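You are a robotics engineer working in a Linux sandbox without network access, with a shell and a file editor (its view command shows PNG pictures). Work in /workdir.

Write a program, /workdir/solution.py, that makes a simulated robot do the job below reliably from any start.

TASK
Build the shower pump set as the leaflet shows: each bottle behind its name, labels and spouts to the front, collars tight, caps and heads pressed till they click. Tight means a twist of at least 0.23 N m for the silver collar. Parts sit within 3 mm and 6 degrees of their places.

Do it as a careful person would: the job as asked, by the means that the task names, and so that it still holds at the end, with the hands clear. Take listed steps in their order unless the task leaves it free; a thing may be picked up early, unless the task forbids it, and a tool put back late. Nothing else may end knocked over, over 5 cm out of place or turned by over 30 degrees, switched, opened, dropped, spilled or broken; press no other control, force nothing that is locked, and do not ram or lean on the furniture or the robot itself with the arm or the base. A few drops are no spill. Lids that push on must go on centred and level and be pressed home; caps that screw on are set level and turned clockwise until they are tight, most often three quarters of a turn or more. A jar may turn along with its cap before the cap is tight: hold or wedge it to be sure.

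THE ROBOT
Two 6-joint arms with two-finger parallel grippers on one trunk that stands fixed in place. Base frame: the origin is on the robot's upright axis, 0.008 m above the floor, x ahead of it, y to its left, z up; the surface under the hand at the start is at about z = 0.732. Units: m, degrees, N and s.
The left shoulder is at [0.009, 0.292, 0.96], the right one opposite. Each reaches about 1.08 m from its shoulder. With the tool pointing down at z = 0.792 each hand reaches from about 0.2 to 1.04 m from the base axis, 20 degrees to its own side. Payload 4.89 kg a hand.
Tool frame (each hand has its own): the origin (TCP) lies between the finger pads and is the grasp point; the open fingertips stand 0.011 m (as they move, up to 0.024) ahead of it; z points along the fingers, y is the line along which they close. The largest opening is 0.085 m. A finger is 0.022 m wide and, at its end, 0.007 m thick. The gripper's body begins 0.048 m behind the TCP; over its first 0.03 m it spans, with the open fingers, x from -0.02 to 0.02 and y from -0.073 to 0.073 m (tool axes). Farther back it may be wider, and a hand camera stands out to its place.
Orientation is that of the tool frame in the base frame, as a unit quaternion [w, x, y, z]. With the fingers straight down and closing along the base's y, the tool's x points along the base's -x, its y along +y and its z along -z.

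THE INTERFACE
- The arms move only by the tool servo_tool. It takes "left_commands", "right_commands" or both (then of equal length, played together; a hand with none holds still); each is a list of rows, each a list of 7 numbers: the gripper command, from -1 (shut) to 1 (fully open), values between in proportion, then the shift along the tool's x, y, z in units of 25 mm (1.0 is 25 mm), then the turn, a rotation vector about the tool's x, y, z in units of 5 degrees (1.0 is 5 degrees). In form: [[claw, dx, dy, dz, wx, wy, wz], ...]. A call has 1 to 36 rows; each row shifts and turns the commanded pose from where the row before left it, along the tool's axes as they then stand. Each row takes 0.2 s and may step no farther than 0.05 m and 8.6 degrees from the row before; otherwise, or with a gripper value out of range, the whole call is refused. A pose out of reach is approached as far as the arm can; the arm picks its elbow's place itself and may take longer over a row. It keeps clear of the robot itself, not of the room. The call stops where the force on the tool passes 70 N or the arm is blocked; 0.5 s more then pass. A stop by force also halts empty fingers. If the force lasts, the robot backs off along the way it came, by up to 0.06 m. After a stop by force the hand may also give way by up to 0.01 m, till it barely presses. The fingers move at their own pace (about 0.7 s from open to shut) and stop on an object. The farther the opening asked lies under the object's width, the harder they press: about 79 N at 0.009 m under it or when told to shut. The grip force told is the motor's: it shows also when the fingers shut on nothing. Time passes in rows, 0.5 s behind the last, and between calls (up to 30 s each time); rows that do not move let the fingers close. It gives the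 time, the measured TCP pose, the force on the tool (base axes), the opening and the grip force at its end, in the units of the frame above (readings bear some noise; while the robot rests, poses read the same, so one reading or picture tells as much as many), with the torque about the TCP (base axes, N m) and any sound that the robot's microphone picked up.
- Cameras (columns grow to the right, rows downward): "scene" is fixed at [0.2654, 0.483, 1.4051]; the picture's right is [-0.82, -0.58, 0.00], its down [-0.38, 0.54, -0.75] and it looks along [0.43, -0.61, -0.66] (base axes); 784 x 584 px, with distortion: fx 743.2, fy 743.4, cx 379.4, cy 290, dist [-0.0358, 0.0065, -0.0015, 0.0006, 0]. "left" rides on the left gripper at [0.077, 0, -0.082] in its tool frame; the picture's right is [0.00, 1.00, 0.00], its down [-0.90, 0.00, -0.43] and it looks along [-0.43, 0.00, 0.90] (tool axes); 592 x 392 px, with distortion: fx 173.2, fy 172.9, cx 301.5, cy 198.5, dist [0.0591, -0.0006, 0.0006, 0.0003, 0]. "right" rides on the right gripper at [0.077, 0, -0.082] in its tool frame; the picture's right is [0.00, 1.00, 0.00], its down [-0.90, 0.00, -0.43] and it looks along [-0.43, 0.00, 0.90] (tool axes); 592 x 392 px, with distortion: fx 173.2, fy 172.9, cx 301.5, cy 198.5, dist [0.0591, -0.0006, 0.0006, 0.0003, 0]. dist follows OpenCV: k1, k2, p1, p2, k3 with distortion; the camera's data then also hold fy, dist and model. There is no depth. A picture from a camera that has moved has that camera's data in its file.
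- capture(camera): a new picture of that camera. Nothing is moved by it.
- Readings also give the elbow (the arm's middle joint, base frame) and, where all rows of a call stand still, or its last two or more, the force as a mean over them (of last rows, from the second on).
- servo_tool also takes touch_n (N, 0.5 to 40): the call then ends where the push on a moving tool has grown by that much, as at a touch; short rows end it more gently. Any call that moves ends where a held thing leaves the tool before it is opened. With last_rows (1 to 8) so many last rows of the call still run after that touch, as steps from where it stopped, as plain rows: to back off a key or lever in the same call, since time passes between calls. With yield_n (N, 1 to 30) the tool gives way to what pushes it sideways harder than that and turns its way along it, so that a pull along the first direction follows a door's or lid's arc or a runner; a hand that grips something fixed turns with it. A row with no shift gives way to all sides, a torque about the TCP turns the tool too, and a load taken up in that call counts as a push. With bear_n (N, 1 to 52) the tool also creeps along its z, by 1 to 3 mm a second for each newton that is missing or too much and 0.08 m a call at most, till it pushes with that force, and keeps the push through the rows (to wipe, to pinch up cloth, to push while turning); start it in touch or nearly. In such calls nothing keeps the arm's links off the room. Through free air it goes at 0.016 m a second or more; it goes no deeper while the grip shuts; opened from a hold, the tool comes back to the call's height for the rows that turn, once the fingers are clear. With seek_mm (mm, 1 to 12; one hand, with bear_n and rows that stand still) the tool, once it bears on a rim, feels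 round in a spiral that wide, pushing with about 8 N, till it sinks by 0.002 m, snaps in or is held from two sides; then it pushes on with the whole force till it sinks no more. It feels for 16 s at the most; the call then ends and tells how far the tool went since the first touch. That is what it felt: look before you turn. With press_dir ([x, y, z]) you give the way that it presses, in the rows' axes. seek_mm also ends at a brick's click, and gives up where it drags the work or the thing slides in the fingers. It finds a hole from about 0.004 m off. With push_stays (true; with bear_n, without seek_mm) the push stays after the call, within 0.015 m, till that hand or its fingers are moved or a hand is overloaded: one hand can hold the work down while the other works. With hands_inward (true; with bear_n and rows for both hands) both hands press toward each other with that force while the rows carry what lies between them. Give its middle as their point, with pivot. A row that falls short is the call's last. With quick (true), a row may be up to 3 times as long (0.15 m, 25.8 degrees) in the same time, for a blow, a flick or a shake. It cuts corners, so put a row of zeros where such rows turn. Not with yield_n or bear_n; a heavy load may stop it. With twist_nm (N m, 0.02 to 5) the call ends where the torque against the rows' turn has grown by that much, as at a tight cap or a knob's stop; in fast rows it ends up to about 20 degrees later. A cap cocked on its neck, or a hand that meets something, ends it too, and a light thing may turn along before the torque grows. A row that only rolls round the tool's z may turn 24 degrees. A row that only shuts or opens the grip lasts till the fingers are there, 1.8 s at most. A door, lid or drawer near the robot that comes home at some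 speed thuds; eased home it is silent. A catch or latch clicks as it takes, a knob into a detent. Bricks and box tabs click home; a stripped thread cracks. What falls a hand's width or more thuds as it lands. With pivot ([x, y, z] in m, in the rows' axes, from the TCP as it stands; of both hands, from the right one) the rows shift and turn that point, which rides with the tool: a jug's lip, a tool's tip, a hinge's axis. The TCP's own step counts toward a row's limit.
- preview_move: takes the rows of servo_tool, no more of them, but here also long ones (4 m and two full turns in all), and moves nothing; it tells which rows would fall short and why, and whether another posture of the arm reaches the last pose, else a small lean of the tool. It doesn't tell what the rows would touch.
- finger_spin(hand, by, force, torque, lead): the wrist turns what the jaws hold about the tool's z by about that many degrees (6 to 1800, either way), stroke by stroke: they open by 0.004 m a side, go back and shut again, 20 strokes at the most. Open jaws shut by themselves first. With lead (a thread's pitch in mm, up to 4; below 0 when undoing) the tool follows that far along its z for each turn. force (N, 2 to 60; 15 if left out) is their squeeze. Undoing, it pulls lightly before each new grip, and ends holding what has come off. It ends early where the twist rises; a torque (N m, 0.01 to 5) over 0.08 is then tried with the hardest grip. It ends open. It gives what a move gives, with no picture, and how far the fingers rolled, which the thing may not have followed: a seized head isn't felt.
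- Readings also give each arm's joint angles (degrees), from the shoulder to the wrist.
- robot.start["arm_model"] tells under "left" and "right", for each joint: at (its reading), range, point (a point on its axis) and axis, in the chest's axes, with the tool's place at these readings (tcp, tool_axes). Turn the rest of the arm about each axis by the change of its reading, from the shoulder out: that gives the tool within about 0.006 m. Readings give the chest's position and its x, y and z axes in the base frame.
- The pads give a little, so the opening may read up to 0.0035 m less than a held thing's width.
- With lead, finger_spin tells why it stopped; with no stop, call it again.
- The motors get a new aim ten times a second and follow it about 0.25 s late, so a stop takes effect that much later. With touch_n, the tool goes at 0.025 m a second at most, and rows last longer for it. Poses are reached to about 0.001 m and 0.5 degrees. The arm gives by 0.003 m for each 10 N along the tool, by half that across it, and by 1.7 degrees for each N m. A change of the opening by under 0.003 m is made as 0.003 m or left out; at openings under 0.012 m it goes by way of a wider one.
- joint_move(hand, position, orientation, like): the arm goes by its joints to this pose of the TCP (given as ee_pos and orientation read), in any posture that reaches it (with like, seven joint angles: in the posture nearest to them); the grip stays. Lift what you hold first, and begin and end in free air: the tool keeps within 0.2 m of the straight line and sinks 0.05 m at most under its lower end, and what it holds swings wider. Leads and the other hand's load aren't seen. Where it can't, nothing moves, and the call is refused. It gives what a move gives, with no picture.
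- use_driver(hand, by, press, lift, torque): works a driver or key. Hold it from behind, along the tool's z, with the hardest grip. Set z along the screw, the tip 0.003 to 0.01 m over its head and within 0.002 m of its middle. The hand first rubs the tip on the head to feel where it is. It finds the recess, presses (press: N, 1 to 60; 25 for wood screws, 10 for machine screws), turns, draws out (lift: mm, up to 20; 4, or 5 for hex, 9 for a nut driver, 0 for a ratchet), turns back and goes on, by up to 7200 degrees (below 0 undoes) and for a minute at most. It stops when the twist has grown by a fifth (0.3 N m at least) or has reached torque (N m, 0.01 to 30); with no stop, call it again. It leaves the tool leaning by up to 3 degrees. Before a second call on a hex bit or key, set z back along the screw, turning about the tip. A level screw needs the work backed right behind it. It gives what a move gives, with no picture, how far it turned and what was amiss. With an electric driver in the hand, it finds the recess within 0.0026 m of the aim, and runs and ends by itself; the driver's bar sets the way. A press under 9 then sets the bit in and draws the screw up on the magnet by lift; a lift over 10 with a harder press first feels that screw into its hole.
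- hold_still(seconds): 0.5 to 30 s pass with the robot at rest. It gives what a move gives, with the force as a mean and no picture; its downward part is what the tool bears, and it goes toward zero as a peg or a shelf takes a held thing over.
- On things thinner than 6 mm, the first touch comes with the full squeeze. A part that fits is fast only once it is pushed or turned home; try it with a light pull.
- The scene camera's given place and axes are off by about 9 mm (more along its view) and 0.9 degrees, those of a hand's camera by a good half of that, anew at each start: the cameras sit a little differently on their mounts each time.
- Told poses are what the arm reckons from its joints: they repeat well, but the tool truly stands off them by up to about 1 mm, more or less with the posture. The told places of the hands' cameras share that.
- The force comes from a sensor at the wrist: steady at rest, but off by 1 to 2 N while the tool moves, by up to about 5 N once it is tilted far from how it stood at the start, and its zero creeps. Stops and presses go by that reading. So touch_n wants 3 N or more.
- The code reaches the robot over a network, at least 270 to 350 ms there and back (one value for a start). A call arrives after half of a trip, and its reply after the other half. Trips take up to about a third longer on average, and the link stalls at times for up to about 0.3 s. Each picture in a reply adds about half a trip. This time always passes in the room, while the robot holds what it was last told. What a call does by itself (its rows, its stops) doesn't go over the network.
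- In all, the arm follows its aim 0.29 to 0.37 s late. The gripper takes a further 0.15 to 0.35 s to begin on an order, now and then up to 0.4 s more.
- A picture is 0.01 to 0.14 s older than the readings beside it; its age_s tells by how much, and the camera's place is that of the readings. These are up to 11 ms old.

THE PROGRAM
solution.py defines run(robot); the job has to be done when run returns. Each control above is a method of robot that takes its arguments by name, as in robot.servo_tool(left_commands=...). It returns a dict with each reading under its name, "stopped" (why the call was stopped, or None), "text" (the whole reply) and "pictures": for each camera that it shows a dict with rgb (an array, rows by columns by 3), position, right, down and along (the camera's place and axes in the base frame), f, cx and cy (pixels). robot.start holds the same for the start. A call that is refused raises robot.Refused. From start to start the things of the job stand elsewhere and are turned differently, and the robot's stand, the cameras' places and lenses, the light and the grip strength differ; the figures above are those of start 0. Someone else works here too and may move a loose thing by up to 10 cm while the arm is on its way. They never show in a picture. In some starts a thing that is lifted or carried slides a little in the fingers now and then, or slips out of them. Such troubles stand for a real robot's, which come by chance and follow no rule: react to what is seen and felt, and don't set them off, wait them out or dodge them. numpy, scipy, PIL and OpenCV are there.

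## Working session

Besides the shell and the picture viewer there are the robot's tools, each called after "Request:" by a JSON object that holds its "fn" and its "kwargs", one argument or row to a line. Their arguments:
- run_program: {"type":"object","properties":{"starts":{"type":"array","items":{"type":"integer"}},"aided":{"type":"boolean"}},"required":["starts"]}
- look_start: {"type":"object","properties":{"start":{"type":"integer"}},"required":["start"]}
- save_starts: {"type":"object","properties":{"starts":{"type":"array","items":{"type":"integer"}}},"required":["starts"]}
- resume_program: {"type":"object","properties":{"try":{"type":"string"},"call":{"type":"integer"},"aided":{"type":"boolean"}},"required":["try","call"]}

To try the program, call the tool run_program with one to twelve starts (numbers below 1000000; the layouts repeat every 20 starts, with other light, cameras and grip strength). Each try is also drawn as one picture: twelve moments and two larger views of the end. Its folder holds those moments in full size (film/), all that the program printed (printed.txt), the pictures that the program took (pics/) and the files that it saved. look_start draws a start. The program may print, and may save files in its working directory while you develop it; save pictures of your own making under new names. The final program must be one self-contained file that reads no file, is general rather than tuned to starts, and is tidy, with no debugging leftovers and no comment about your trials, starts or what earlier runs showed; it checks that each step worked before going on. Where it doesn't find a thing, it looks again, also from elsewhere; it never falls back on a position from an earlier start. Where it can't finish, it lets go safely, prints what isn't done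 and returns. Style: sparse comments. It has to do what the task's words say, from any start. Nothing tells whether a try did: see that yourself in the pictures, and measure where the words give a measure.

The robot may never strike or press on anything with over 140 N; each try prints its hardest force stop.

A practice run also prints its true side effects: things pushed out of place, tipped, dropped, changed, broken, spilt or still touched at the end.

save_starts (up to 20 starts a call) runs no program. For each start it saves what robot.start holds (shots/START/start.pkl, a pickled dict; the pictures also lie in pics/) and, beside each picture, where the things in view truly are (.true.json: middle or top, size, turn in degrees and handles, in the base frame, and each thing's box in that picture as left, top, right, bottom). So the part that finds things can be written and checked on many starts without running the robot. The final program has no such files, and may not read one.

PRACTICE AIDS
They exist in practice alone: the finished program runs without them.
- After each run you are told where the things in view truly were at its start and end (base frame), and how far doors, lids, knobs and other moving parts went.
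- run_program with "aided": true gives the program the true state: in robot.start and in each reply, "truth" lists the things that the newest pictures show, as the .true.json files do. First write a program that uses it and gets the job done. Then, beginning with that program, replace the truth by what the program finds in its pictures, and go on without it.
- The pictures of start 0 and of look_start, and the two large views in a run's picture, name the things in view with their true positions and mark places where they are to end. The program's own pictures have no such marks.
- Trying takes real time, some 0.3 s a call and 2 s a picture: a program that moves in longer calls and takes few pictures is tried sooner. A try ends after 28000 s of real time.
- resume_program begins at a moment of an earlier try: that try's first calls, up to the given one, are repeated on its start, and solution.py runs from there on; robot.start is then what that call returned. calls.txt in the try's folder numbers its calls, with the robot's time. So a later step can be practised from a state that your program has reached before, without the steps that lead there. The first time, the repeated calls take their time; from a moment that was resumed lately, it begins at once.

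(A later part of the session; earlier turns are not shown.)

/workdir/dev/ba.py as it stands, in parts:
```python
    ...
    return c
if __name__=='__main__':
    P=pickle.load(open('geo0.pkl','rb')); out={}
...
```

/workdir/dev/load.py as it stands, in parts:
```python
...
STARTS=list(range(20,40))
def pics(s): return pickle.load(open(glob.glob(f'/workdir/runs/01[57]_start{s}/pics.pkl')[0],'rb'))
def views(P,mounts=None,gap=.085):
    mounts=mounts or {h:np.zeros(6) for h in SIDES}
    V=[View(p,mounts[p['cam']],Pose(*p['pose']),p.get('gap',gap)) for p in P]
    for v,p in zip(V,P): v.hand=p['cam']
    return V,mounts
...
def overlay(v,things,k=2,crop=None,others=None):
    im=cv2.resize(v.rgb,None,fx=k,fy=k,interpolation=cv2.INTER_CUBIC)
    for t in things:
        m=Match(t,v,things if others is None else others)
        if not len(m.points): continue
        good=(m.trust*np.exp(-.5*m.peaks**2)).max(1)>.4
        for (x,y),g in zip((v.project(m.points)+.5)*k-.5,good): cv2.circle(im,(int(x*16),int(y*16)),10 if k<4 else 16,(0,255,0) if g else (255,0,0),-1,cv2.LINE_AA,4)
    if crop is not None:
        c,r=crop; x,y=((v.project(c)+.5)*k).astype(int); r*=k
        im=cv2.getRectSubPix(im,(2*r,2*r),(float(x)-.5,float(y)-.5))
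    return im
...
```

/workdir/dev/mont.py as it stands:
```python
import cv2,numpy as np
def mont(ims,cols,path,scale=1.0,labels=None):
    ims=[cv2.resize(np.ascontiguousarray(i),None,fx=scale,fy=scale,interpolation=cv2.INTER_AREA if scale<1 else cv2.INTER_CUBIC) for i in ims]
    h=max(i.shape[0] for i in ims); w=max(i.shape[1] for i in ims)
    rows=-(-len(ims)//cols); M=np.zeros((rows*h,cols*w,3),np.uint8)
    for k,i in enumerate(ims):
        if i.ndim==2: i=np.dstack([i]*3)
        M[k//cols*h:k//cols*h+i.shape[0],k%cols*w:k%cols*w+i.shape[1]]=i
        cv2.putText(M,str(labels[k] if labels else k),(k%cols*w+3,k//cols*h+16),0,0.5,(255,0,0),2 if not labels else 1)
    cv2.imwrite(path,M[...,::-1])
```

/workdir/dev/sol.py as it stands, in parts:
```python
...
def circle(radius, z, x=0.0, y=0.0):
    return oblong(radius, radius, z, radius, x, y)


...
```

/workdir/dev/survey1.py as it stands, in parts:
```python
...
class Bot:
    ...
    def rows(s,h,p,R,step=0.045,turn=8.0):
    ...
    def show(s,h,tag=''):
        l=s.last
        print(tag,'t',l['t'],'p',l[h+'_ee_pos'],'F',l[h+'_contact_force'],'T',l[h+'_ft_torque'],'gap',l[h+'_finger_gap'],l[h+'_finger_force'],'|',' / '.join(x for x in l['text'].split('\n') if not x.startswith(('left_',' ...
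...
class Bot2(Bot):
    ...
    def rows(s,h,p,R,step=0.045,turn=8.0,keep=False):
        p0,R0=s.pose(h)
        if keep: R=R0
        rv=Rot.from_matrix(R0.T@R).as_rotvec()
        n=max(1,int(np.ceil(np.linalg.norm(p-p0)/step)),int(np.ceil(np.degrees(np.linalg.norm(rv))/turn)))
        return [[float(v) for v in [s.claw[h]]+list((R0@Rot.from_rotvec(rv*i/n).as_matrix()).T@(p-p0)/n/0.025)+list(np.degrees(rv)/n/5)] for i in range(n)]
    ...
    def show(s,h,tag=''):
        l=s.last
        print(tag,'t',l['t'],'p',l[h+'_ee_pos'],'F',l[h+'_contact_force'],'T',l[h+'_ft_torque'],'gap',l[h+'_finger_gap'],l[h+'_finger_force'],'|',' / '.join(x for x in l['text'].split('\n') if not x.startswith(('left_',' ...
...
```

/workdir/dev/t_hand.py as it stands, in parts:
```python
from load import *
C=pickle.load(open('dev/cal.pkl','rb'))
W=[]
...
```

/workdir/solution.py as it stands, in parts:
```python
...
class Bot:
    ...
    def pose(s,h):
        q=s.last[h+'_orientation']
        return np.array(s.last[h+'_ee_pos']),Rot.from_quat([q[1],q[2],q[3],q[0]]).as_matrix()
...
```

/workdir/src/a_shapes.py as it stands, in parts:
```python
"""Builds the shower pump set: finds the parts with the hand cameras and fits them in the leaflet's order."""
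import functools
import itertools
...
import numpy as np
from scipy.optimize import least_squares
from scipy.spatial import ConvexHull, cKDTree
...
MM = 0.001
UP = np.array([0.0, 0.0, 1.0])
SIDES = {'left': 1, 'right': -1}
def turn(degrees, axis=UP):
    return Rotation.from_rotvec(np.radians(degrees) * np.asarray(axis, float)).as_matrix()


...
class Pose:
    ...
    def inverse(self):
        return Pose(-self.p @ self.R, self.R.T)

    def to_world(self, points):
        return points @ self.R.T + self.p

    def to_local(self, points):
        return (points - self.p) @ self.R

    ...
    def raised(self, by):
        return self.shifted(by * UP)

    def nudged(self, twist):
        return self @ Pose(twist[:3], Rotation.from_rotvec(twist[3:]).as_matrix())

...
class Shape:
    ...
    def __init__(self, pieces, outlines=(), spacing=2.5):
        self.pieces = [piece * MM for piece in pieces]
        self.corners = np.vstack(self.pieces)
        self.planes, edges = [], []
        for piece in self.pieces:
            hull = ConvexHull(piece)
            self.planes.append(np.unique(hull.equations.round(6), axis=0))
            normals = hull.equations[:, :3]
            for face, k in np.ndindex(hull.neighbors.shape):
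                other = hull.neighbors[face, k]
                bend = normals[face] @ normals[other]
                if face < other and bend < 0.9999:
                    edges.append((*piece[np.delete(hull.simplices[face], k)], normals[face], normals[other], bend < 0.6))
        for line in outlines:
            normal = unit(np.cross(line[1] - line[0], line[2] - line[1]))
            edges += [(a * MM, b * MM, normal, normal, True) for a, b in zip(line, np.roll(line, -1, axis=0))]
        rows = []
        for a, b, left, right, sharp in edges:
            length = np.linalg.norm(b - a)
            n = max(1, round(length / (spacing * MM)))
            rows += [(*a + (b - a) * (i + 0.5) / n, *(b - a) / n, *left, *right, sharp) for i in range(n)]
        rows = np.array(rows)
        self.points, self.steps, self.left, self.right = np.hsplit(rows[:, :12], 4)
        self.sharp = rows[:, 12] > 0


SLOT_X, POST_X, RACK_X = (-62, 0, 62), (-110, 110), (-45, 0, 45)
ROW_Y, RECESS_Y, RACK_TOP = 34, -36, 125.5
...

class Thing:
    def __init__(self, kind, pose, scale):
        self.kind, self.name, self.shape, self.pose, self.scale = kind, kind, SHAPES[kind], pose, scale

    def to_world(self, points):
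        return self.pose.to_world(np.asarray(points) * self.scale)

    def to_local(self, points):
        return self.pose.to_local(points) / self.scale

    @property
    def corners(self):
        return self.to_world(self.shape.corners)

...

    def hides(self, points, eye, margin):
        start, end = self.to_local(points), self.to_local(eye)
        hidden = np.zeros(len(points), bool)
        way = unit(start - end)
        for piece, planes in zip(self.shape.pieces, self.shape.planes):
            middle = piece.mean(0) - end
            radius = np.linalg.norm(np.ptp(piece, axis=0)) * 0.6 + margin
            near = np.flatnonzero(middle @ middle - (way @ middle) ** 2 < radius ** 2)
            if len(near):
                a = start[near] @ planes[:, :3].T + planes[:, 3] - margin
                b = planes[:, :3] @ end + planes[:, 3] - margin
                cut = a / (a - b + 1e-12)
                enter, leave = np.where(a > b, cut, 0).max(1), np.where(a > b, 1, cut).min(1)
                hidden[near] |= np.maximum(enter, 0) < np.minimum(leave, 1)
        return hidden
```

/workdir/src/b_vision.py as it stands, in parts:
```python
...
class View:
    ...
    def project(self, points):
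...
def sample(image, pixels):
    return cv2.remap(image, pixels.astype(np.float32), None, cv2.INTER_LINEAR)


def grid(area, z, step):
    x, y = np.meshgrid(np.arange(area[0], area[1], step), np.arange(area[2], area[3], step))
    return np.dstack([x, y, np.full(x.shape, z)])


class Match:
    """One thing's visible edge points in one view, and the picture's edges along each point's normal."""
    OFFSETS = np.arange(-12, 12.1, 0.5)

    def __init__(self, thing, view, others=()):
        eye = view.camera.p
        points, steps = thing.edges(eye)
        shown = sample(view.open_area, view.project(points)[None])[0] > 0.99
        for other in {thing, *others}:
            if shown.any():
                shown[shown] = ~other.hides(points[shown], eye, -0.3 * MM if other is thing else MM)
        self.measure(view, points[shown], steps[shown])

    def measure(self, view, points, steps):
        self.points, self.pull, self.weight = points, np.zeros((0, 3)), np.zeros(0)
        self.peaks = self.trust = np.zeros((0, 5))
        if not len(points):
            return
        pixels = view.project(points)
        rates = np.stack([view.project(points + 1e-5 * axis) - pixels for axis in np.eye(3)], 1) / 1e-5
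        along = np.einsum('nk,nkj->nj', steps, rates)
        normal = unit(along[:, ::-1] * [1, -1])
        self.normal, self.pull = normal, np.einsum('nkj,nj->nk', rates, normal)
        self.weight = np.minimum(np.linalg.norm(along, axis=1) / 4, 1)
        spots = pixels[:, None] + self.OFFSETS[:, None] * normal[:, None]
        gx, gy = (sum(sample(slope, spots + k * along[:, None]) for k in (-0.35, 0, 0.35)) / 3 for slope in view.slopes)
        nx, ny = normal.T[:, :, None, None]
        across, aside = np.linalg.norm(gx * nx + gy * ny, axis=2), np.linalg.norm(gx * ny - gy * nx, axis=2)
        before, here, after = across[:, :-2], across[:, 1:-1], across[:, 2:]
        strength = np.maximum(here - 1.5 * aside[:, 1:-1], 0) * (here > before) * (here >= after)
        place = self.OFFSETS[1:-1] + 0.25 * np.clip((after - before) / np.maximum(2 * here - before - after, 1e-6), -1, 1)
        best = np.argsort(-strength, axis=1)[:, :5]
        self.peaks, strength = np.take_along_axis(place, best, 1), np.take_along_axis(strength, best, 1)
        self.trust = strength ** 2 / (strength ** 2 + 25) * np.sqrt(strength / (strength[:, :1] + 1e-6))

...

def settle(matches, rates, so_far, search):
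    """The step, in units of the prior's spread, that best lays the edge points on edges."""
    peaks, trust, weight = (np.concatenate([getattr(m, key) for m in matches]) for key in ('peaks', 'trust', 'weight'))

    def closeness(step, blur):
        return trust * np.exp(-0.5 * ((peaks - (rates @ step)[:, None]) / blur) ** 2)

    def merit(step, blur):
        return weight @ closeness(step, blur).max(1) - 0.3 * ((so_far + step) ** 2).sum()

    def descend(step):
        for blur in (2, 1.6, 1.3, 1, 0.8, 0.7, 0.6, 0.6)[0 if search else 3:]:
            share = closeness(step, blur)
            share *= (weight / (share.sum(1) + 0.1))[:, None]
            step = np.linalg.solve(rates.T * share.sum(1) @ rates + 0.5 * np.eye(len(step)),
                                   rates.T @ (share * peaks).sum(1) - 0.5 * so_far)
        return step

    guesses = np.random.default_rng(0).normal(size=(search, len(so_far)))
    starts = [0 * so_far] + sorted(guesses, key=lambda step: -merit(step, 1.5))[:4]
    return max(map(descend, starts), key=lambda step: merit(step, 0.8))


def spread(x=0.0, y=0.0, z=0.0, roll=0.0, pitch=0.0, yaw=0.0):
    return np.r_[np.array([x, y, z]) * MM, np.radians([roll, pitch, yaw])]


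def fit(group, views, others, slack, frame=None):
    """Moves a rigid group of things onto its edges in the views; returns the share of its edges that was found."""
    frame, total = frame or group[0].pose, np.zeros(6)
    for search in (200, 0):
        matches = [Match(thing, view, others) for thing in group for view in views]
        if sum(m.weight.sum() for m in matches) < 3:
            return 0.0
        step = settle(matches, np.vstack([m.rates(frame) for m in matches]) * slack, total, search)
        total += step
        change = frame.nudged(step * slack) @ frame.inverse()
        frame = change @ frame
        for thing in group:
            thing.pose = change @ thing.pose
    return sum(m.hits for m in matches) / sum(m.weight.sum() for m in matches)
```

```bash
cd /workdir
python3 - <<'E'
s=open('src/b_vision.py').read()
a=s.index('class Match:'); b=s.index('        self.points, self.pull, self.weight =')
s=s[:a]+'''class Match:
    """Edge points of a model in one view, and the picture's edges along each point's normal."""
    OFFSETS = np.arange(-12, 12.1, 0.5)

    def __init__(self, view, points, steps):
'''+s[b:]
s=s.replace("        self.normal, self.pull = normal, np.einsum","        self.pull = np.einsum")
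s=s.replace('''def settle(''','''def visible(points, thing, view, others):
    shown, eye = sample(view.open_area, view.project(points)[None])[0] > 0.99, view.camera.p
    for other in {thing, *others}:
        if shown.any():
            shown[shown] = ~other.hides(points[shown], eye, -0.3 * MM if other is thing else MM)
    return shown


def match(thing, view, others):
    points, steps = thing.edges(view.camera.p)
    shown = visible(points, thing, view, others)
    return Match(view, points[shown], steps[shown])


def settle(''').replace("[Match(thing, view, others) for","[match(thing, view, others) for")
s+='''

HAND_OUTLINE = MM * np.array([
    [(4, 42.6, 11.1), (-8, 42.6, 10.9)], [(-10.9, 42.5, 6), (-11.1, 42.5, -22)],
    [(6.5, 66.1, -32.6), (6.5, 61.9, -31)], [(12.2, 73.1, -40.7), (12.1, 71.4, -55.1)],
    [(9.7, 14, -48), (9.7, 8.3, -48)], [(9.7, 6, -48.5), (9.7, 1.2, -49.8)]])


def fit_mount(views, slack):
    """Corrects a camera's mount until the open hand's outline lies where its pictures show it."""
    view = copy.copy(views[0])
    vars(view).pop('slopes', None)
    told = [v.tool.inverse() @ v.told for v in views]
    view.told = Pose(np.mean([t.p for t in told], 0), Rotation.from_matrix([t.R for t in told]).mean().as_matrix())
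    view.rgb = np.mean([v.rgb for v in views], 0)
    lines = np.r_[HAND_OUTLINE, HAND_OUTLINE * [1, -1, 1]]
    points = np.linspace(lines[:, 0], lines[:, 1], 10).reshape(-1, 3)
    steps = np.tile((lines[:, 1] - lines[:, 0]) / 10, (10, 1))
    if not view.mount.any():
        slope = np.hypot(*view.slopes).sum(2) / (view.rgb.sum(2) + 60)
        shifts = np.mgrid[-18:18:1.5, -18:18:1.5, -30:30:1.5].reshape(3, -1).T * MM
        pixels = view.project(points - (shifts @ view.told.R.T)[:, None])
        view.mount[:3] = shifts[np.sqrt(sample(cv2.GaussianBlur(slope, (0, 0), 2), pixels)).sum(1).argmax()]
    total = np.zeros(6)
    for search in (1, 0, 0):
        found = Match(view, points, steps)
        found.weight[:] = 10
        step = settle([found], -found.rates(view.camera) * slack, total, search)
        total += step
        view.mount += step * slack


def calibrate(things, views, table):
    """Fits the things, their common size, the table's height and the camera mounts together; returns that height."""
    mounts = list({id(view.mount): view.mount for view in views}.values())
    slack = np.array([spread(5, 5, yaw=5)] * len(things) + [spread(0.05, 0.05, 0.05, 0.3, 0.3, 0.3)] * len(mounts))
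    slack = np.r_[slack.ravel(), 0.03, 0.005]
    for search in (1, 0, 0):
        matches, rates = [], []
        for view, thing in itertools.product(views, things):
            found = match(thing, view, things)
            own, camera = found.rates(thing.pose), -found.rates(view.camera)
            growth = (found.pull * (found.points - [*thing.pose.p[:2], table])).sum(1)
            rates.append(np.column_stack([own * (t is thing) for t in things] + [camera * (m is view.mount) for m in mounts]
                                         + [growth, found.pull[:, 2]]))
            matches.append(found)
        *twists, growth, rise = settle(matches, np.vstack(rates) * slack, 0 * slack, search) * slack
        twists = np.reshape(twists, (-1, 6))
        for thing, twist in zip(things, twists):
            thing.pose = thing.pose.nudged(twist).raised(rise + growth * (thing.pose.p[2] - table))
            thing.scale *= 1 + growth
        for mount, twist in zip(mounts, twists[len(things):]):
            mount += twist
        table += rise
    return table


class Overhead:
    """The edges of several views laid onto level planes over an area (x0, x1, y0, y1)."""
    STEP = 2 * MM

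    def __init__(self, views, area):
        self.views, self.origin, self.levels = views, np.array(area[::2]), {}
        self.size = [fft.next_fast_len(int(np.ptp(span) / self.STEP)) for span in (area[:2], area[2:])]
        self.xy = self.origin + np.dstack(np.indices(self.size)) * self.STEP

    def pictures(self, z):
        coarse = cv2.resize(np.dstack([self.xy, np.full(self.size, z)]), [n // 3 for n in self.size[::-1]])
        for view in self.views:
            sight = view.camera.p - coarse
            detail = sight[..., 2] ** 2 / np.linalg.norm(sight, axis=2) ** 4
            maps = cv2.resize(np.dstack([view.project(coarse), detail]).astype(np.float32), self.size[::-1])
            yield sample(view.rgb, maps[..., :2]).astype(np.float32), sample(view.open_area, maps[..., :2]) * maps[..., 2]

    def edges(self, z):
        """Edge strength, with twice the edge normal's angle as its phase."""
        total, weights = 0, 0.3
        for flat, weight in self.pictures(z):
            gx, gy = (cv2.Sobel(flat, -1, dy, 1 - dy, scale=1 / 8) for dy in (0, 1))
            edge = ((gx + 1j * gy) ** 2).sum(2)
            total, weights = total + weight * edge / (abs(edge) + 60), weights + weight
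        return total / weights

    def spectrum(self, z):
        key = round(z / (2 * MM))
        if key not in self.levels:
            self.levels[key] = fft.fft2(ndimage.gaussian_filter(self.edges(key * 2 * MM), 0.7))
        return self.levels[key]

    def search(self, thing, count):
        """The best places and turns for a thing that keeps its height and its lean."""
        points, steps = thing.edges(thing.pose.p + 100 * UP)
        flat = (points[:, :2] - thing.pose.p[:2]) @ [1, 1j] / self.STEP
        along = steps[:, :2] @ [1, 1j]
        share = abs(along) / abs(along).sum()
        level = np.round((points[:, 2].max() - points[:, 2]) / (8 * MM))
        groups = [level == k for k in set(level) if share[level == k].sum() > 0.12]
        period = SYMMETRY[thing.kind] if thing.pose.tilt % 180 < 1 else 360
        best, best_yaw = np.full(self.size, -1.0), np.zeros(self.size)
        for yaw in np.arange(0, period + 0.1, min(120 / abs(flat).max(), 8)):
            spin, total = np.exp(1j * np.radians(yaw)), 0
            for group in groups:
                template, spots = np.zeros(self.size, np.complex64), np.round(flat[group] * spin)
                np.add.at(template, (spots.real.astype(int), spots.imag.astype(int)),
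                          -share[group] * np.exp(2j * np.angle(along[group] * spin)))
                total = total + self.spectrum(points[group, 2].mean()) * fft.fft2(template).conj()
            score = fft.ifft2(total).real
            best_yaw[score > best] = yaw
            best = np.maximum(best, score)
        peaks = best == ndimage.maximum_filter(best, 9)
        return [(score, Pose([*xy, thing.pose.p[2]], turn(yaw) @ thing.pose.R)) for score, xy, yaw in
                sorted(zip(best[peaks], self.xy[peaks], best_yaw[peaks]), key=lambda peak: -peak[0])[:count]]
'''
a=s.index('def grid('); b=s.index('class Match')
s=s[:a]+s[b:]
open('src/b_vision.py','w').write(s)
s=open('src/a_shapes.py').read()
s=s.replace("import functools","import copy\nimport functools").replace("from scipy.optimize import least_squares","from scipy import fft, ndimage")
s=s.replace("}\n\n\nclass Thing","}\nSYMMETRY = dict(stand=360, head=360, tray=180, grate=180, plate=180, rack=180, bottle=90, cap=0, pump=0, collar=0)\n\n\nclass Thing")
open('src/a_shapes.py','w').write(s)
s=open('dev/load.py').read().replace('Match(t,v,','match(t,v,')
open('dev/load.py','w').write(s)
E
cat > dev/t_det.py <<'E'
from load import *
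C=pickle.load(open('dev/cal.pkl','rb')); D=[]; Z=[]
for s in STARTS:
    V,M=views(pics(s)[:12]); t=time.time()
    for h in SIDES: fit_mount([v for v in V if v.hand==h],spread(3,3,3,.4,.4,.4)); D.append((M[h]-C[s][0][h])/spread(1,1,1,1,1,1))
    t1=time.time(); O=Overhead(V,(.3,1.1,-.7,.55)); z=C[s][1][0][1][2]
    zs=np.arange(.72,.78,.004); e=[(abs(O.edges(zz))**4).sum() for zz in zs]
    print(s,round((zs[np.argmax(e)]-z)*1e3),(np.array(e)/max(e)*99).astype(int),round(t1-t,1),round(time.time()-t1,1))
D=np.array(D); print(D.mean(0).round(2),D.std(0).round(2),abs(D).max(0).round(2))
E
python3 dev/t_det.py
```

```text
20 8 [40 51 64 78 89 99 96 89 79 68 62 60 63 60 53 50] 0.8 3.8
21 7 [31 35 41 48 57 71 86 95 99 96 92 86 79 74 72 76] 0.8 3.8
22 10 [27 31 36 42 49 59 71 84 93 98 99 93 87 76 69 65] 0.8 3.5
23 10 [35 40 46 52 60 71 86 94 98 99 94 85 76 71 68 68] 0.8 3.5
24 9 [39 46 56 69 82 92 99 94 86 76 66 62 60 61 61 55] 0.8 3.5
25 10 [39 47 58 72 83 92 99 93 84 74 66 63 65 67 59 54] 0.7 3.5
26 10 [21 24 29 36 44 54 68 83 92 97 99 93 84 75 68 65] 0.7 3.5
27 9 [33 39 48 61 78 91 96 99 91 81 69 61 59 59 61 56] 0.8 3.5
28 6 [49 61 77 90 99 95 85 77 69 64 61 62 62 56 53 52] 0.8 3.5
29 8 [34 38 43 49 58 71 83 93 99 95 88 79 72 70 71 71] 0.7 3.5
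30 11 [25 28 32 38 45 55 70 86 93 98 99 93 83 72 67 63] 0.7 3.6
31 10 [32 36 40 46 54 64 76 87 97 99 94 87 77 70 67 69] 0.8 3.5
32 7 [36 43 52 64 78 88 99 95 88 79 69 64 64 68 62 56] 0.7 3.5
33 11 [43 49 57 70 85 93 98 99 94 85 78 76 73 76 72 68] 0.8 3.5
34 9 [24 27 32 38 45 57 73 88 96 99 93 85 77 73 71 72] 0.8 3.6
35 8 [32 37 44 54 66 79 91 99 96 88 79 72 68 66 69 69] 0.7 3.4
36 10 [32 36 41 48 58 70 82 95 99 93 85 75 69 67 69 71] 0.7 3.4
37 10 [25 28 33 39 46 57 70 83 93 99 90 82 69 62 58 62] 0.7 3.3
38 9 [35 40 47 54 64 75 85 94 99 95 90 81 73 68 69 70] 0.7 3.4
39 6 [44 53 67 84 94 99 97 90 78 68 65 64 66 59 55 54] 0.8 3.5
[ 0.19  0.25  0.39 -0.13  0.   -0.  ] [0.38 0.47 0.48 0.11 0.05 0.07] [1.28 1.2  1.53 0.37 0.11 0.29]
```

```bash
cd /workdir; cat >> src/b_vision.py <<'E'


def candidates(kind, rest, scale, overhead, known, count):
    """Likely places of a kind of thing, best first, each with the share of its edges that the views show."""
    found = []
    for score, pose in overhead.search(Thing(kind, rest, scale), 200):
        thing = Thing(kind, pose, scale)
        if not any(thing.overlaps(other) for other in known):
            shown = fit([thing], overhead.views, known, spread(2, 2, yaw=3), Pose(pose.p))
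            thing.top = score
            found.append((shown, thing))
            if len(found) == count:
                break
    return sorted(found, key=lambda pair: -pair[0] - pair[1].top)
E
python3 - <<'E'
s=open('src/a_shapes.py').read()
s=s.replace('''    def hides(self''','''    def contains(self, points):
        local = self.to_local(points)
        return np.any([(local @ planes[:, :3].T + planes[:, 3]).max(1) < 0 for planes in self.shape.planes], axis=0)

    def overlaps(self, other):
        if np.linalg.norm(self.pose.p - other.pose.p) > 0.3:
            return False
        return any(a.contains(b.to_world(b.shape.core)).any() for a, b in ((self, other), (other, self)))

    def hides(self''')
s=s.replace('''        self.sharp = rows[:, 12] > 0
''','''        self.sharp = rows[:, 12] > 0
        self.middle = (self.corners.min(0) + self.corners.max(0)) / 2
        self.core = self.middle + (self.points[::5] - self.middle) * 0.85
''')
open('src/a_shapes.py','w').write(s)
E
cat > dev/t_det.py <<'E'
from load import *
C=pickle.load(open('dev/cal.pkl','rb')); OUT={}
def one(s):
    V,M=views(pics(s)[:12]); t0=time.time(); T=[Thing(k,Pose(p,R),sc) for k,p,R,sc,_ in C[s][1]]
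    for h in SIDES: fit_mount([v for v in V if v.hand==h],spread(3,3,3,.4,.4,.4))
    O=Overhead(V,(.25,1.1,-.7,.55)); z=max(np.arange(.72,.78,.004),key=lambda z:(abs(O.edges(z))**4).sum())-.009
    sc=max(np.arange(.88,1.13,.02),key=lambda sc:sum(O.search(Thing(k,Pose(z*UP),sc),1)[0][0] for k in('plate','tray')))
    line=f'{s} ds {sc/T[0].scale-1:.3f} dz {(z-T[0].pose.p[2])*1e3:.0f}|'; known=[]
    for k,n in(('stand',1),('plate',1),('grate',1),('tray',1),('rack',1),('bottle',3),('head',3),('collar',3),('cap',2)):
        if k=='rack':
            z=calibrate(known,V,z); sc=known[0].scale; O.levels.clear()
        c=candidates(k,Pose(z*UP),sc,O,known,n+4); got=0; line+=f' {k}'
        for sh,t in c:
            if any(t.overlaps(o) for o in known): continue
            e=min([np.linalg.norm((u.pose.p-t.pose.p)[:2]) for u in T if u.kind==k.replace('rack','pump')]or[0])
            line+=f' {"/" if got==n else ""}{t.top*100:.0f},{sh*100:.0f}{"!" if (e>.003)==(got<n) and k!="cap" else ""}'
            if got==n: break
            known.append(t); got+=1
    z=calibrate(known,V,z)
    print(line,f'| {known[0].scale/T[0].scale-1:.4f} {(z-T[0].pose.p[2])*1e3:.1f} {time.time()-t0:.0f}s',flush=True)
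    return M,[(t.kind,t.pose.p,t.pose.R,t.scale) for t in known],z
if __name__=='__main__':
    import multiprocessing as mp; cv2.setNumThreads(1)
    pickle.dump(dict(zip(STARTS,mp.Pool(2).map(one,STARTS,1))),open('dev/det.pkl','wb'))
E
OMP_NUM_THREADS=1 OPENBLAS_NUM_THREADS=1 python3 dev/t_det.py
```

```text
21 ds -0.004 dz -2| stand 57,59 plate 65,57 /38,32 grate 59,62 tray 69,63 /36,26 rack 43,57 /19,26 bottle 65,70 55,52 53,51 /22,22 head 54,79 46,74 50,71 /31,29 collar 64,67 63,65 63,63 /36,32 cap 49,70 49,65 /33,22 | -0.0001 -0.2 27s
20 ds 0.009 dz -1| stand 59,63 plate 77,78 grate 64,69 tray 78,64 /50,19 rack 41,59 /25,26 bottle 63,54 53,52 44,45 /22,24 head 51,81 52,79 51,77 /31,32 collar 58,66 60,63 58,63 /33,29 cap 51,83 47,70 /29,21 | -0.0001 0.1 27s
23 ds 0.012 dz 1| stand 51,58 plate 77,72 grate 61,62 tray 67,47 /33,48 rack 40,55 /23,25 bottle 57,58 55,58 59,53 /28,17 head 50,75 47,76 47,75 /27,33 collar 63,70 65,60 66,59 /29,24 cap 52,64 40,57 /29,28 | -0.0001 -0.7 27s
22 ds 0.015 dz -3| stand 55,53 plate 78,60 grate 54,54 tray 82,60 /33,28 rack 38,53 /25,14 bottle 62,61 60,60 70,45 /26,9 head 54,79 53,77 49,75 collar 62,55 59,55 57,55 /41,26 cap 52,77 44,80 /26,21 | -0.0001 -0.1 27s
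25 ds -0.013 dz 1| stand 59,58 plate 74,69 grate 55,61 tray 68,61 /36,31 rack 40,53 /19,22 bottle 61,51 55,55 51,51 /20,19 head 50,74 49,74 47,74 /33,29 collar 64,60 59,60 55,60 /33,21 cap 38,62 42,51 /25,20 | 0.0002 0.2 27s
24 ds -0.004 dz 0| stand 57,57 plate 81,70 grate 62,60 tray 69,60 /37,34 rack 39,56 /21,22 bottle 56,59 65,50 57,57 /27,12 head 44,69 45,66 44,66 /27,26 collar 52,60 49,55 48,53 /28,25 cap 45,56 35,54 /25,26 | -0.0002 -0.2 28s
26 ds 0.003 dz 1| stand 58,63 plate 75,70 /39,30 grate 55,58 tray 74,63 /35,33 rack 39,56 /24,22 bottle 62,65 49,54 46,52 /21,21 head 53,73 51,69 41,64 /27,39 collar 57,57 54,56 44,48 /35,28 cap 51,78 48,64 /32,38 | -0.0003 -0.1 28s
27 ds 0.001 dz 0| stand 58,61 plate 77,73 /41,34 grate 58,66 tray 72,61 /35,35 rack 37,55 /19,25 bottle 56,57 54,57 47,51 /22,22 head 54,79 53,77 54,75 /30,30 collar 58,60 57,59 54,57 /37,31 cap 50,81 42,62 /30,24 | 0.0010 -0.3 27s
29 ds 0.002 dz -1| stand 56,59 plate 81,68 grate 61,65 tray 79,71 /39,40 rack 42,65 /25,26 bottle 67,48 60,52 52,50 /25,30 head 47,76 47,70 48,68 /28,40 collar 65,67 64,62 59,62 /36,24 cap 47,61 36,64 /36,25 | 0.0002 -0.5 26s
28 ds 0.001 dz -3| stand 50,51 plate 80,70 grate 54,55 tray 69,57 /39,28 rack 41,57 /25,26 bottle 66,55 52,59 51,58 /24,23 head 48,71 45,74 43,71 /30,39 collar 49,58 49,55 41,49 /30,22 cap 33,60 36,21 /31,19 | 0.0001 -0.1 27s
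31 ds -0.001 dz 1| stand 57,60 plate 80,75 grate 60,56 tray 50,42 /36,32 rack 43,57 /24,24 bottle 66,52 53,53 59,47 /25,18 head 39,68 41,66 40,67 /31,40 collar 59,60 58,57 55,51 /27,19 cap 30,71 40,51 /31,13 | 0.0002 -0.7 27s
30 ds -0.005 dz 2| stand 59,62 plate 79,72 grate 55,57 tray 74,63 /33,26 rack 40,54 /22,26 bottle 61,54 56,56 54,50 /26,23 head 50,75 49,73 50,72 /29,32 collar 58,61 57,59 55,54 /41,24 cap 44,77 48,65 /33,26 | 0.0002 0.2 28s
33 ds 0.001 dz 2| stand 60,61 plate 77,74 grate 56,59 tray 64,50 /33,32 rack 34,52 /21,21 bottle 65,72 50,52 51,50 /33,25 head 50,76 50,74 47,76 /30,32 collar 58,67 61,64 58,65 /31,25 cap 47,76 41,63 /35,21 | -0.0003 -0.1 27s
32 ds 0.002 dz -2| stand 57,61 plate 79,75 grate 63,70 tray 74,65 /36,37 rack 36,57 /19,24 bottle 61,52 51,47 43,45 /22,22 head 49,77 48,73 48,73 /31,33 collar 62,66 58,66 59,63 /30,26 cap 45,63 44,64 /27,35 | 0.0000 0.2 28s
35 ds -0.005 dz -1| stand 57,60 plate 78,68 grate 58,52 tray 68,60 /49,27 rack 36,50 /22,22 bottle 60,67 53,48 46,42 /30,20 head 49,75 46,73 47,72 /30,33 collar 57,62 54,56 54,54 /25,23 cap 40,63 44,54 /29,17 | 0.0001 -0.9 29s
34 ds 0.007 dz 0| stand 48,51 plate 73,63 grate 52,59 tray 68,51 /37,24 rack 36,50 /18,24 bottle 54,61 56,48 52,38 /23,14 head 46,70 46,68 43,69 /31,24 collar 61,58 57,57 49,51 /29,26 cap 35,45 32,46 /32,32 | 0.0000 -0.0 29s
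36 ds -0.019 dz 1| stand 55,53 plate 74,70 grate 63,66 tray 68,65 /34,33 rack 35,54 /22,26 bottle 63,53 47,55 42,45 /31,29 head 43,71 43,71 44,70 /28,28 collar 53,57 51,57 48,50 /32,23 cap 39,68 44,54 /26,29 | -0.0002 -0.5 28s
37 ds 0.004 dz 1| stand 62,67 plate 77,74 grate 63,69 tray 81,70 /34,51 rack 47,62 /21,27 bottle 68,62 57,58 58,54 /24,21 head 47,77 48,73 45,73 /33,31 collar 58,67 62,62 57,61 /41,27 cap 48,66 46,65 /29,26 | -0.0004 0.2 29s
38 ds -0.005 dz 0| stand 58,61 plate 79,75 /42,30 grate 58,60 tray 84,65 /37,35 rack 41,57 /27,24 bottle 63,61 52,55 52,51 /36,18 head 53,77 49,80 52,74 collar 56,59 54,60 55,56 /30,29 cap 47,76 39,67 /35,32 | 0.0001 -0.3 28s
39 ds 0.018 dz -3| stand 50,51 plate 72,70 grate 54,56 tray 72,51 rack 40,58 /23,26 bottle 63,61 54,58 53,57 /19,17 head 48,75 48,74 50,70 /29,28 collar 58,62 56,60 56,59 /41,30 cap 48,71 43,70 /25,33 | 0.0007 -0.7 28s
```

```bash
cd /workdir; cat > dev/t1.py <<'E'
from load import *
D=pickle.load(open('dev/det.pkl','rb')); ims=[]
for s in STARTS:
    M,T,z=D[s]; V,M=views(pics(s)[:12],M); th=[Thing(k,Pose(p,R),sc) for k,p,R,sc in T]
    O=Overhead(V,(.2,1.1,-.7,.55)); a=0;b=.01
    for f,w in O.pictures(z+.005): a=a+f*w[...,None]**2; b=b+w[...,None]**2
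    im=np.ascontiguousarray((a/b).astype(np.uint8))
    px=lambda X:((X[...,:2]-O.origin)/O.STEP)[...,::-1].round().astype(np.int32)
    for t in th:
        if t.kind=='cap': cv2.circle(im,px(t.pose.p),14,(255,0,0),1)
        elif t.kind in('bottle','rack'): cv2.polylines(im,[cv2.convexHull(px(t.corners))],True,(255,255,0))
    for y in(.42,-.42): cv2.circle(im,px(np.array([.06,y])),430,(0,0,255),1)
    ims.append(im[::-1,::-1])
mont(ims,4,'pics/m.png',.78,STARTS)
E
python3 dev/t1.py
```

```text
(no output)
```

View /workdir/pics/m.png

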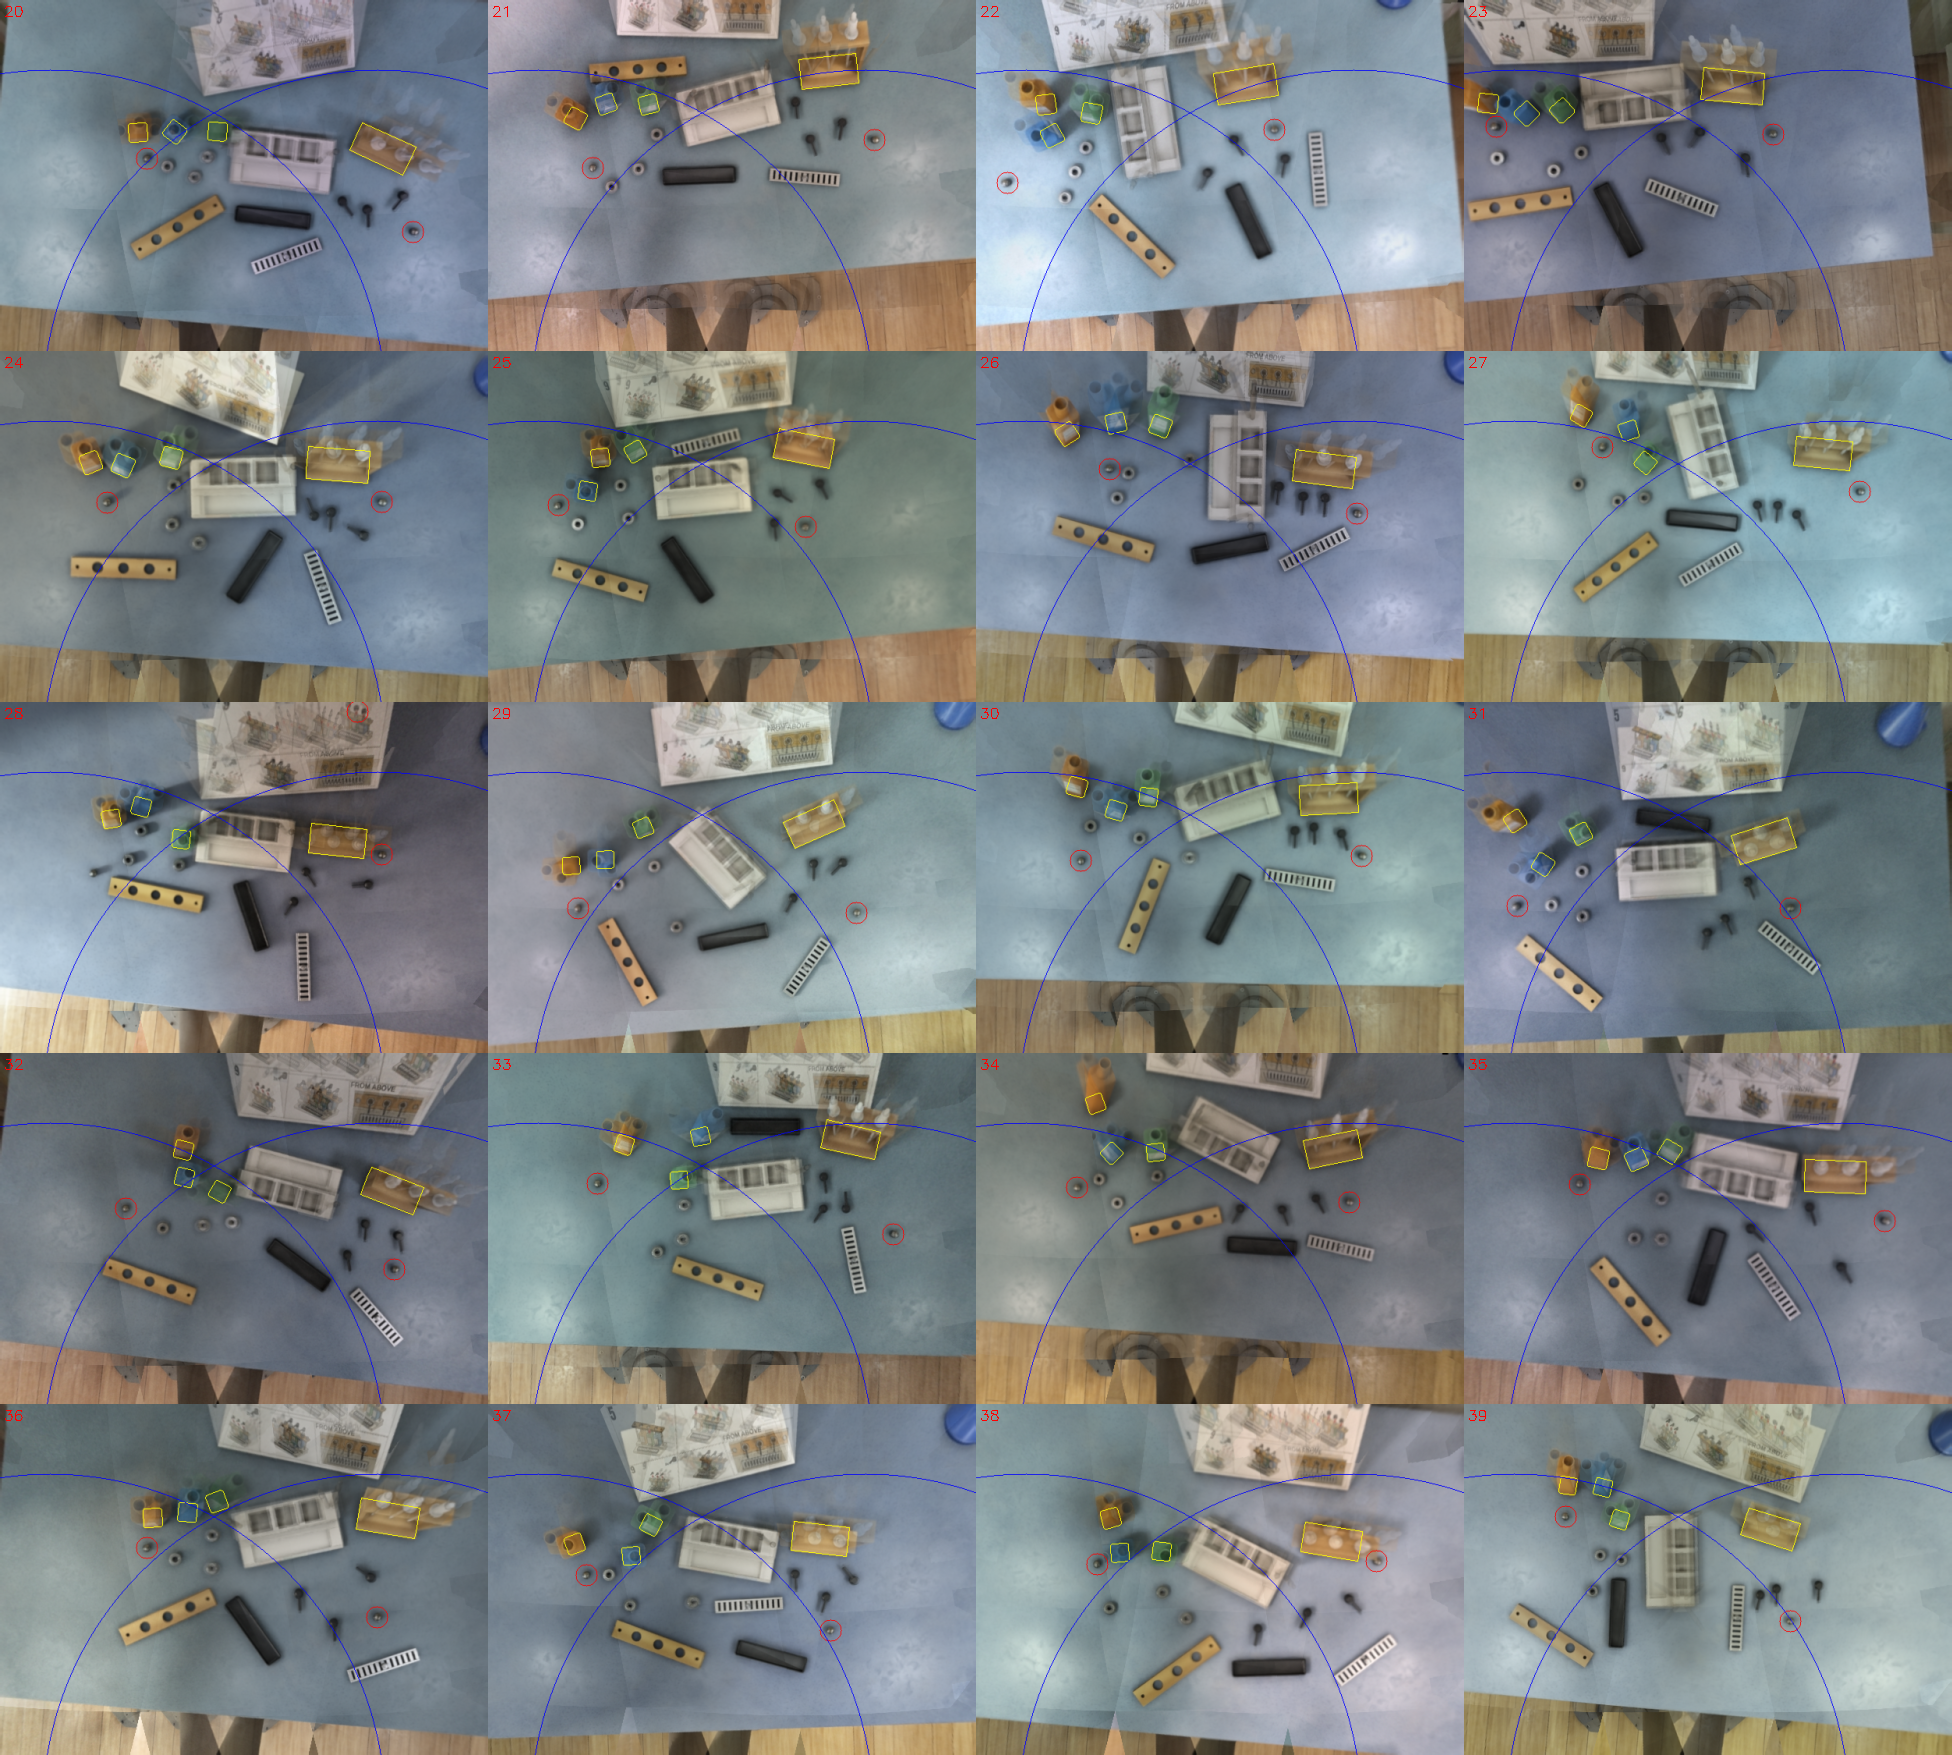

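```bash
cd /workdir; cat dev/phys2.py | tail -42; python3 - <<'E'
import pickle,numpy as np
st=pickle.load(open('shots/3/start.pkl','rb')); print([k for k in st]); print(st['arm_model']['left'])
P=pickle.load(open('runs/015_start36/pics.pkl','rb'))
for p in P[11:17]: print(p['tag'],[t['centre'] for t in p['truth'] if 'collar' in t['name']])
E
```

```text
    def rel(h,w,z=0.99):
        b.grip(h,w+0.008); b.up(h,z)
    def rep(n):
        for t in robot.capture(camera=h)['truth']:
            if n in t['name'] or 'stand' in t['name']:
                d=np.array(t['centre'][:2])-O; print('   ',t['name'],(np.array([d@[np.cos(a),np.sin(a)],d@[-np.sin(a),np.cos(a)]])*1e3).round(1),t['yaw'],t['tilt'],t['foot_top_z'])
    PL=lambda:b.move('left',[0.45,0.4,1.1],down()); PR=lambda:b.move('right',[0.45,-0.55,1.1],down())
    O[:]=[.520,-.180]; PR(); h='left'
    def yaw(): R=b.pose(h)[1]; return round(np.degrees(np.arctan2(-R[0,1],R[1,1])),1)
    for k,(xy,x) in enumerate((([.696,.016],-.0628),([.644,.051],0),([.672,.12],.0628))):
        print('collar'); pick(h,xy,0,.032,.004,.006,.96); b.snap(h)
        b.fine(h,[*st(x,.0345),.97],down(60)); b.snap(h)
        b.fine(h,[*st(x,.0345+[0,.001,0][k]),.945],down(130 if k<2 else 0))
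        b.move(h,[*b.pose(h)[0][:2],.88],step=.002,touch_n=4); b.show(h,'  touch')
        b.bear(h,10,3); b.show(h,'  bear')
        if k==2:
            for i in range(1):
                b.last=robot.finger_spin(hand=h,by=1500,force=40,torque=0.3,lead=3); b.show(h,'  spin')
            b.claw[h]=0
        else:
          done=False
          for j in range(6):
            b.grip(h,0.022)
            b.servo(h,[[b.claw[h],0,0,0,0,0,2]]*32,bear_n=10,twist_nm=[.15,.3][k]); b.show(h,f'  turn {yaw()}')
            if b.last['stopped']:
                b.last=robot.hold_still(seconds=.5); b.show(h,'  hold')
                if k==0:
                  for i in range(8):
                    b.servo(h,[[b.claw[h],0,0,0,0,0,.4]]*2,bear_n=10); b.show(h,f'  more {yaw()}')
                    if abs(b.last[h+'_ft_torque'][2])>.5: break
                break
            b.move(h,b.pose(h)[0]+[0,0,.003]); b.show(h,'  relief')
            b.grip(h,.042); b.servo(h,[[b.claw[h],0,0,0,0,0,-4]]*16); b.show(h,'  back')
          b.last=robot.hold_still(seconds=.5); b.show(h,'  hold')
        rel(h,.034); rep('collar'); b.snap(h)
    PL(); h='right'
    for (px,py,yw),x in (((.567,-.339,-56),-.0628),((.543,-.393,-88),0),((.582,-.472,-129),.0628)):
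        print('head'); pick(h,[px-.018*np.sin(np.radians(yw)),py+.018*np.cos(np.radians(yw))],yw+90,.022,.004,.007,.97); b.snap(h)
        b.fine(h,[*st(x,.0345),.98],down(SY+90)); b.snap(h)
        place(h,st(x,.0345),SY+90,.022,.182,.174,.028); b.bear(h,15,4); b.show(h,'  bear')
        rel(h,.022,.97); b.grip(h,0); b.move(h,[*b.pose(h)[0][:2],.93],step=.002,touch_n=4); b.show(h,'  top'); b.bear(h,50,8); b.show(h,'  press'); b.up(h,1.0); b.snap(h)
    rep('head'); b.save()
['stopped', 'text', 't', 'left_ee_pos', 'left_orientation', 'left_contact_force', 'left_ft_torque', 'left_finger_gap', 'left_finger_force', 'left_joint angles', 'left_elbow', 'right_ee_pos', 'right_orientation', 'right_contact_force', 'right_ft_torque', 'right_finger_gap', 'right_finger_force', 'right_joint angles', 'right_elbow', 'chest position', 'chest axes', 'pictures', 'arm_model']
{'at': [-10.52, -3.81, 0.0, 98.22, 94.39, 89.99, -10.52], 'range': [[-170.0, 170.0], [-95.0, 112.0], [0.0, 0.0], [2.0, 164.0], [-66.0, 273.0], [-170.0, 170.0], [-175.0, 175.0]], 'point': [[0.06, 0.42, 0.0], [0.0852, 0.2843, 0.0], [0.0852, 0.2843, 0.0], [0.0335, 0.408, 0.4241], [0.4178, 0.4793, 0.3939], [0.441, 0.3545, 0.3939], [0.5393, 0.3727, 0.2939]], 'axis': [[0.0, 0.0, -1.0], [-0.1826, 0.9832, 0.0], [0.0, 0.0, 0.0], [-0.1826, 0.9832, 0.0], [0.1826, -0.9832, 0.0], [0.9832, 0.1826, -0.0003], [0.0003, 0.0003, 1.0]], 'slides': [False, False, False, False, False, False, False], 'tcp': [0.5393, 0.3727, 0.1518], 'tool_axes': [[-1.0, -0.0001, 0.0003], [-0.0001, 1.0, -0.0003], [-0.0003, -0.0003, -1.0]]}
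 [[0.761, 0.002, 0.75], [0.677, 0.004, 0.75], [0.701, 0.099, 0.75]]
hover black pump head [[0.761, 0.002, 0.75], [0.677, 0.004, 0.75], [0.701, 0.099, 0.75]]
grip black pump head [[0.761, 0.002, 0.75], [0.677, 0.004, 0.75], [0.701, 0.099, 0.75]]
held black pump head [[0.761, 0.002, 0.75], [0.677, 0.004, 0.75], [0.701, 0.099, 0.75]]
hover silver collar [[0.761, 0.002, 0.75], [0.738, 0.037, 0.75], [0.701, 0.099, 0.75]]
hover bamboo top plate [[0.761, 0.002, 0.75], [0.738, 0.037, 0.75], [0.701, 0.099, 0.75]]
```

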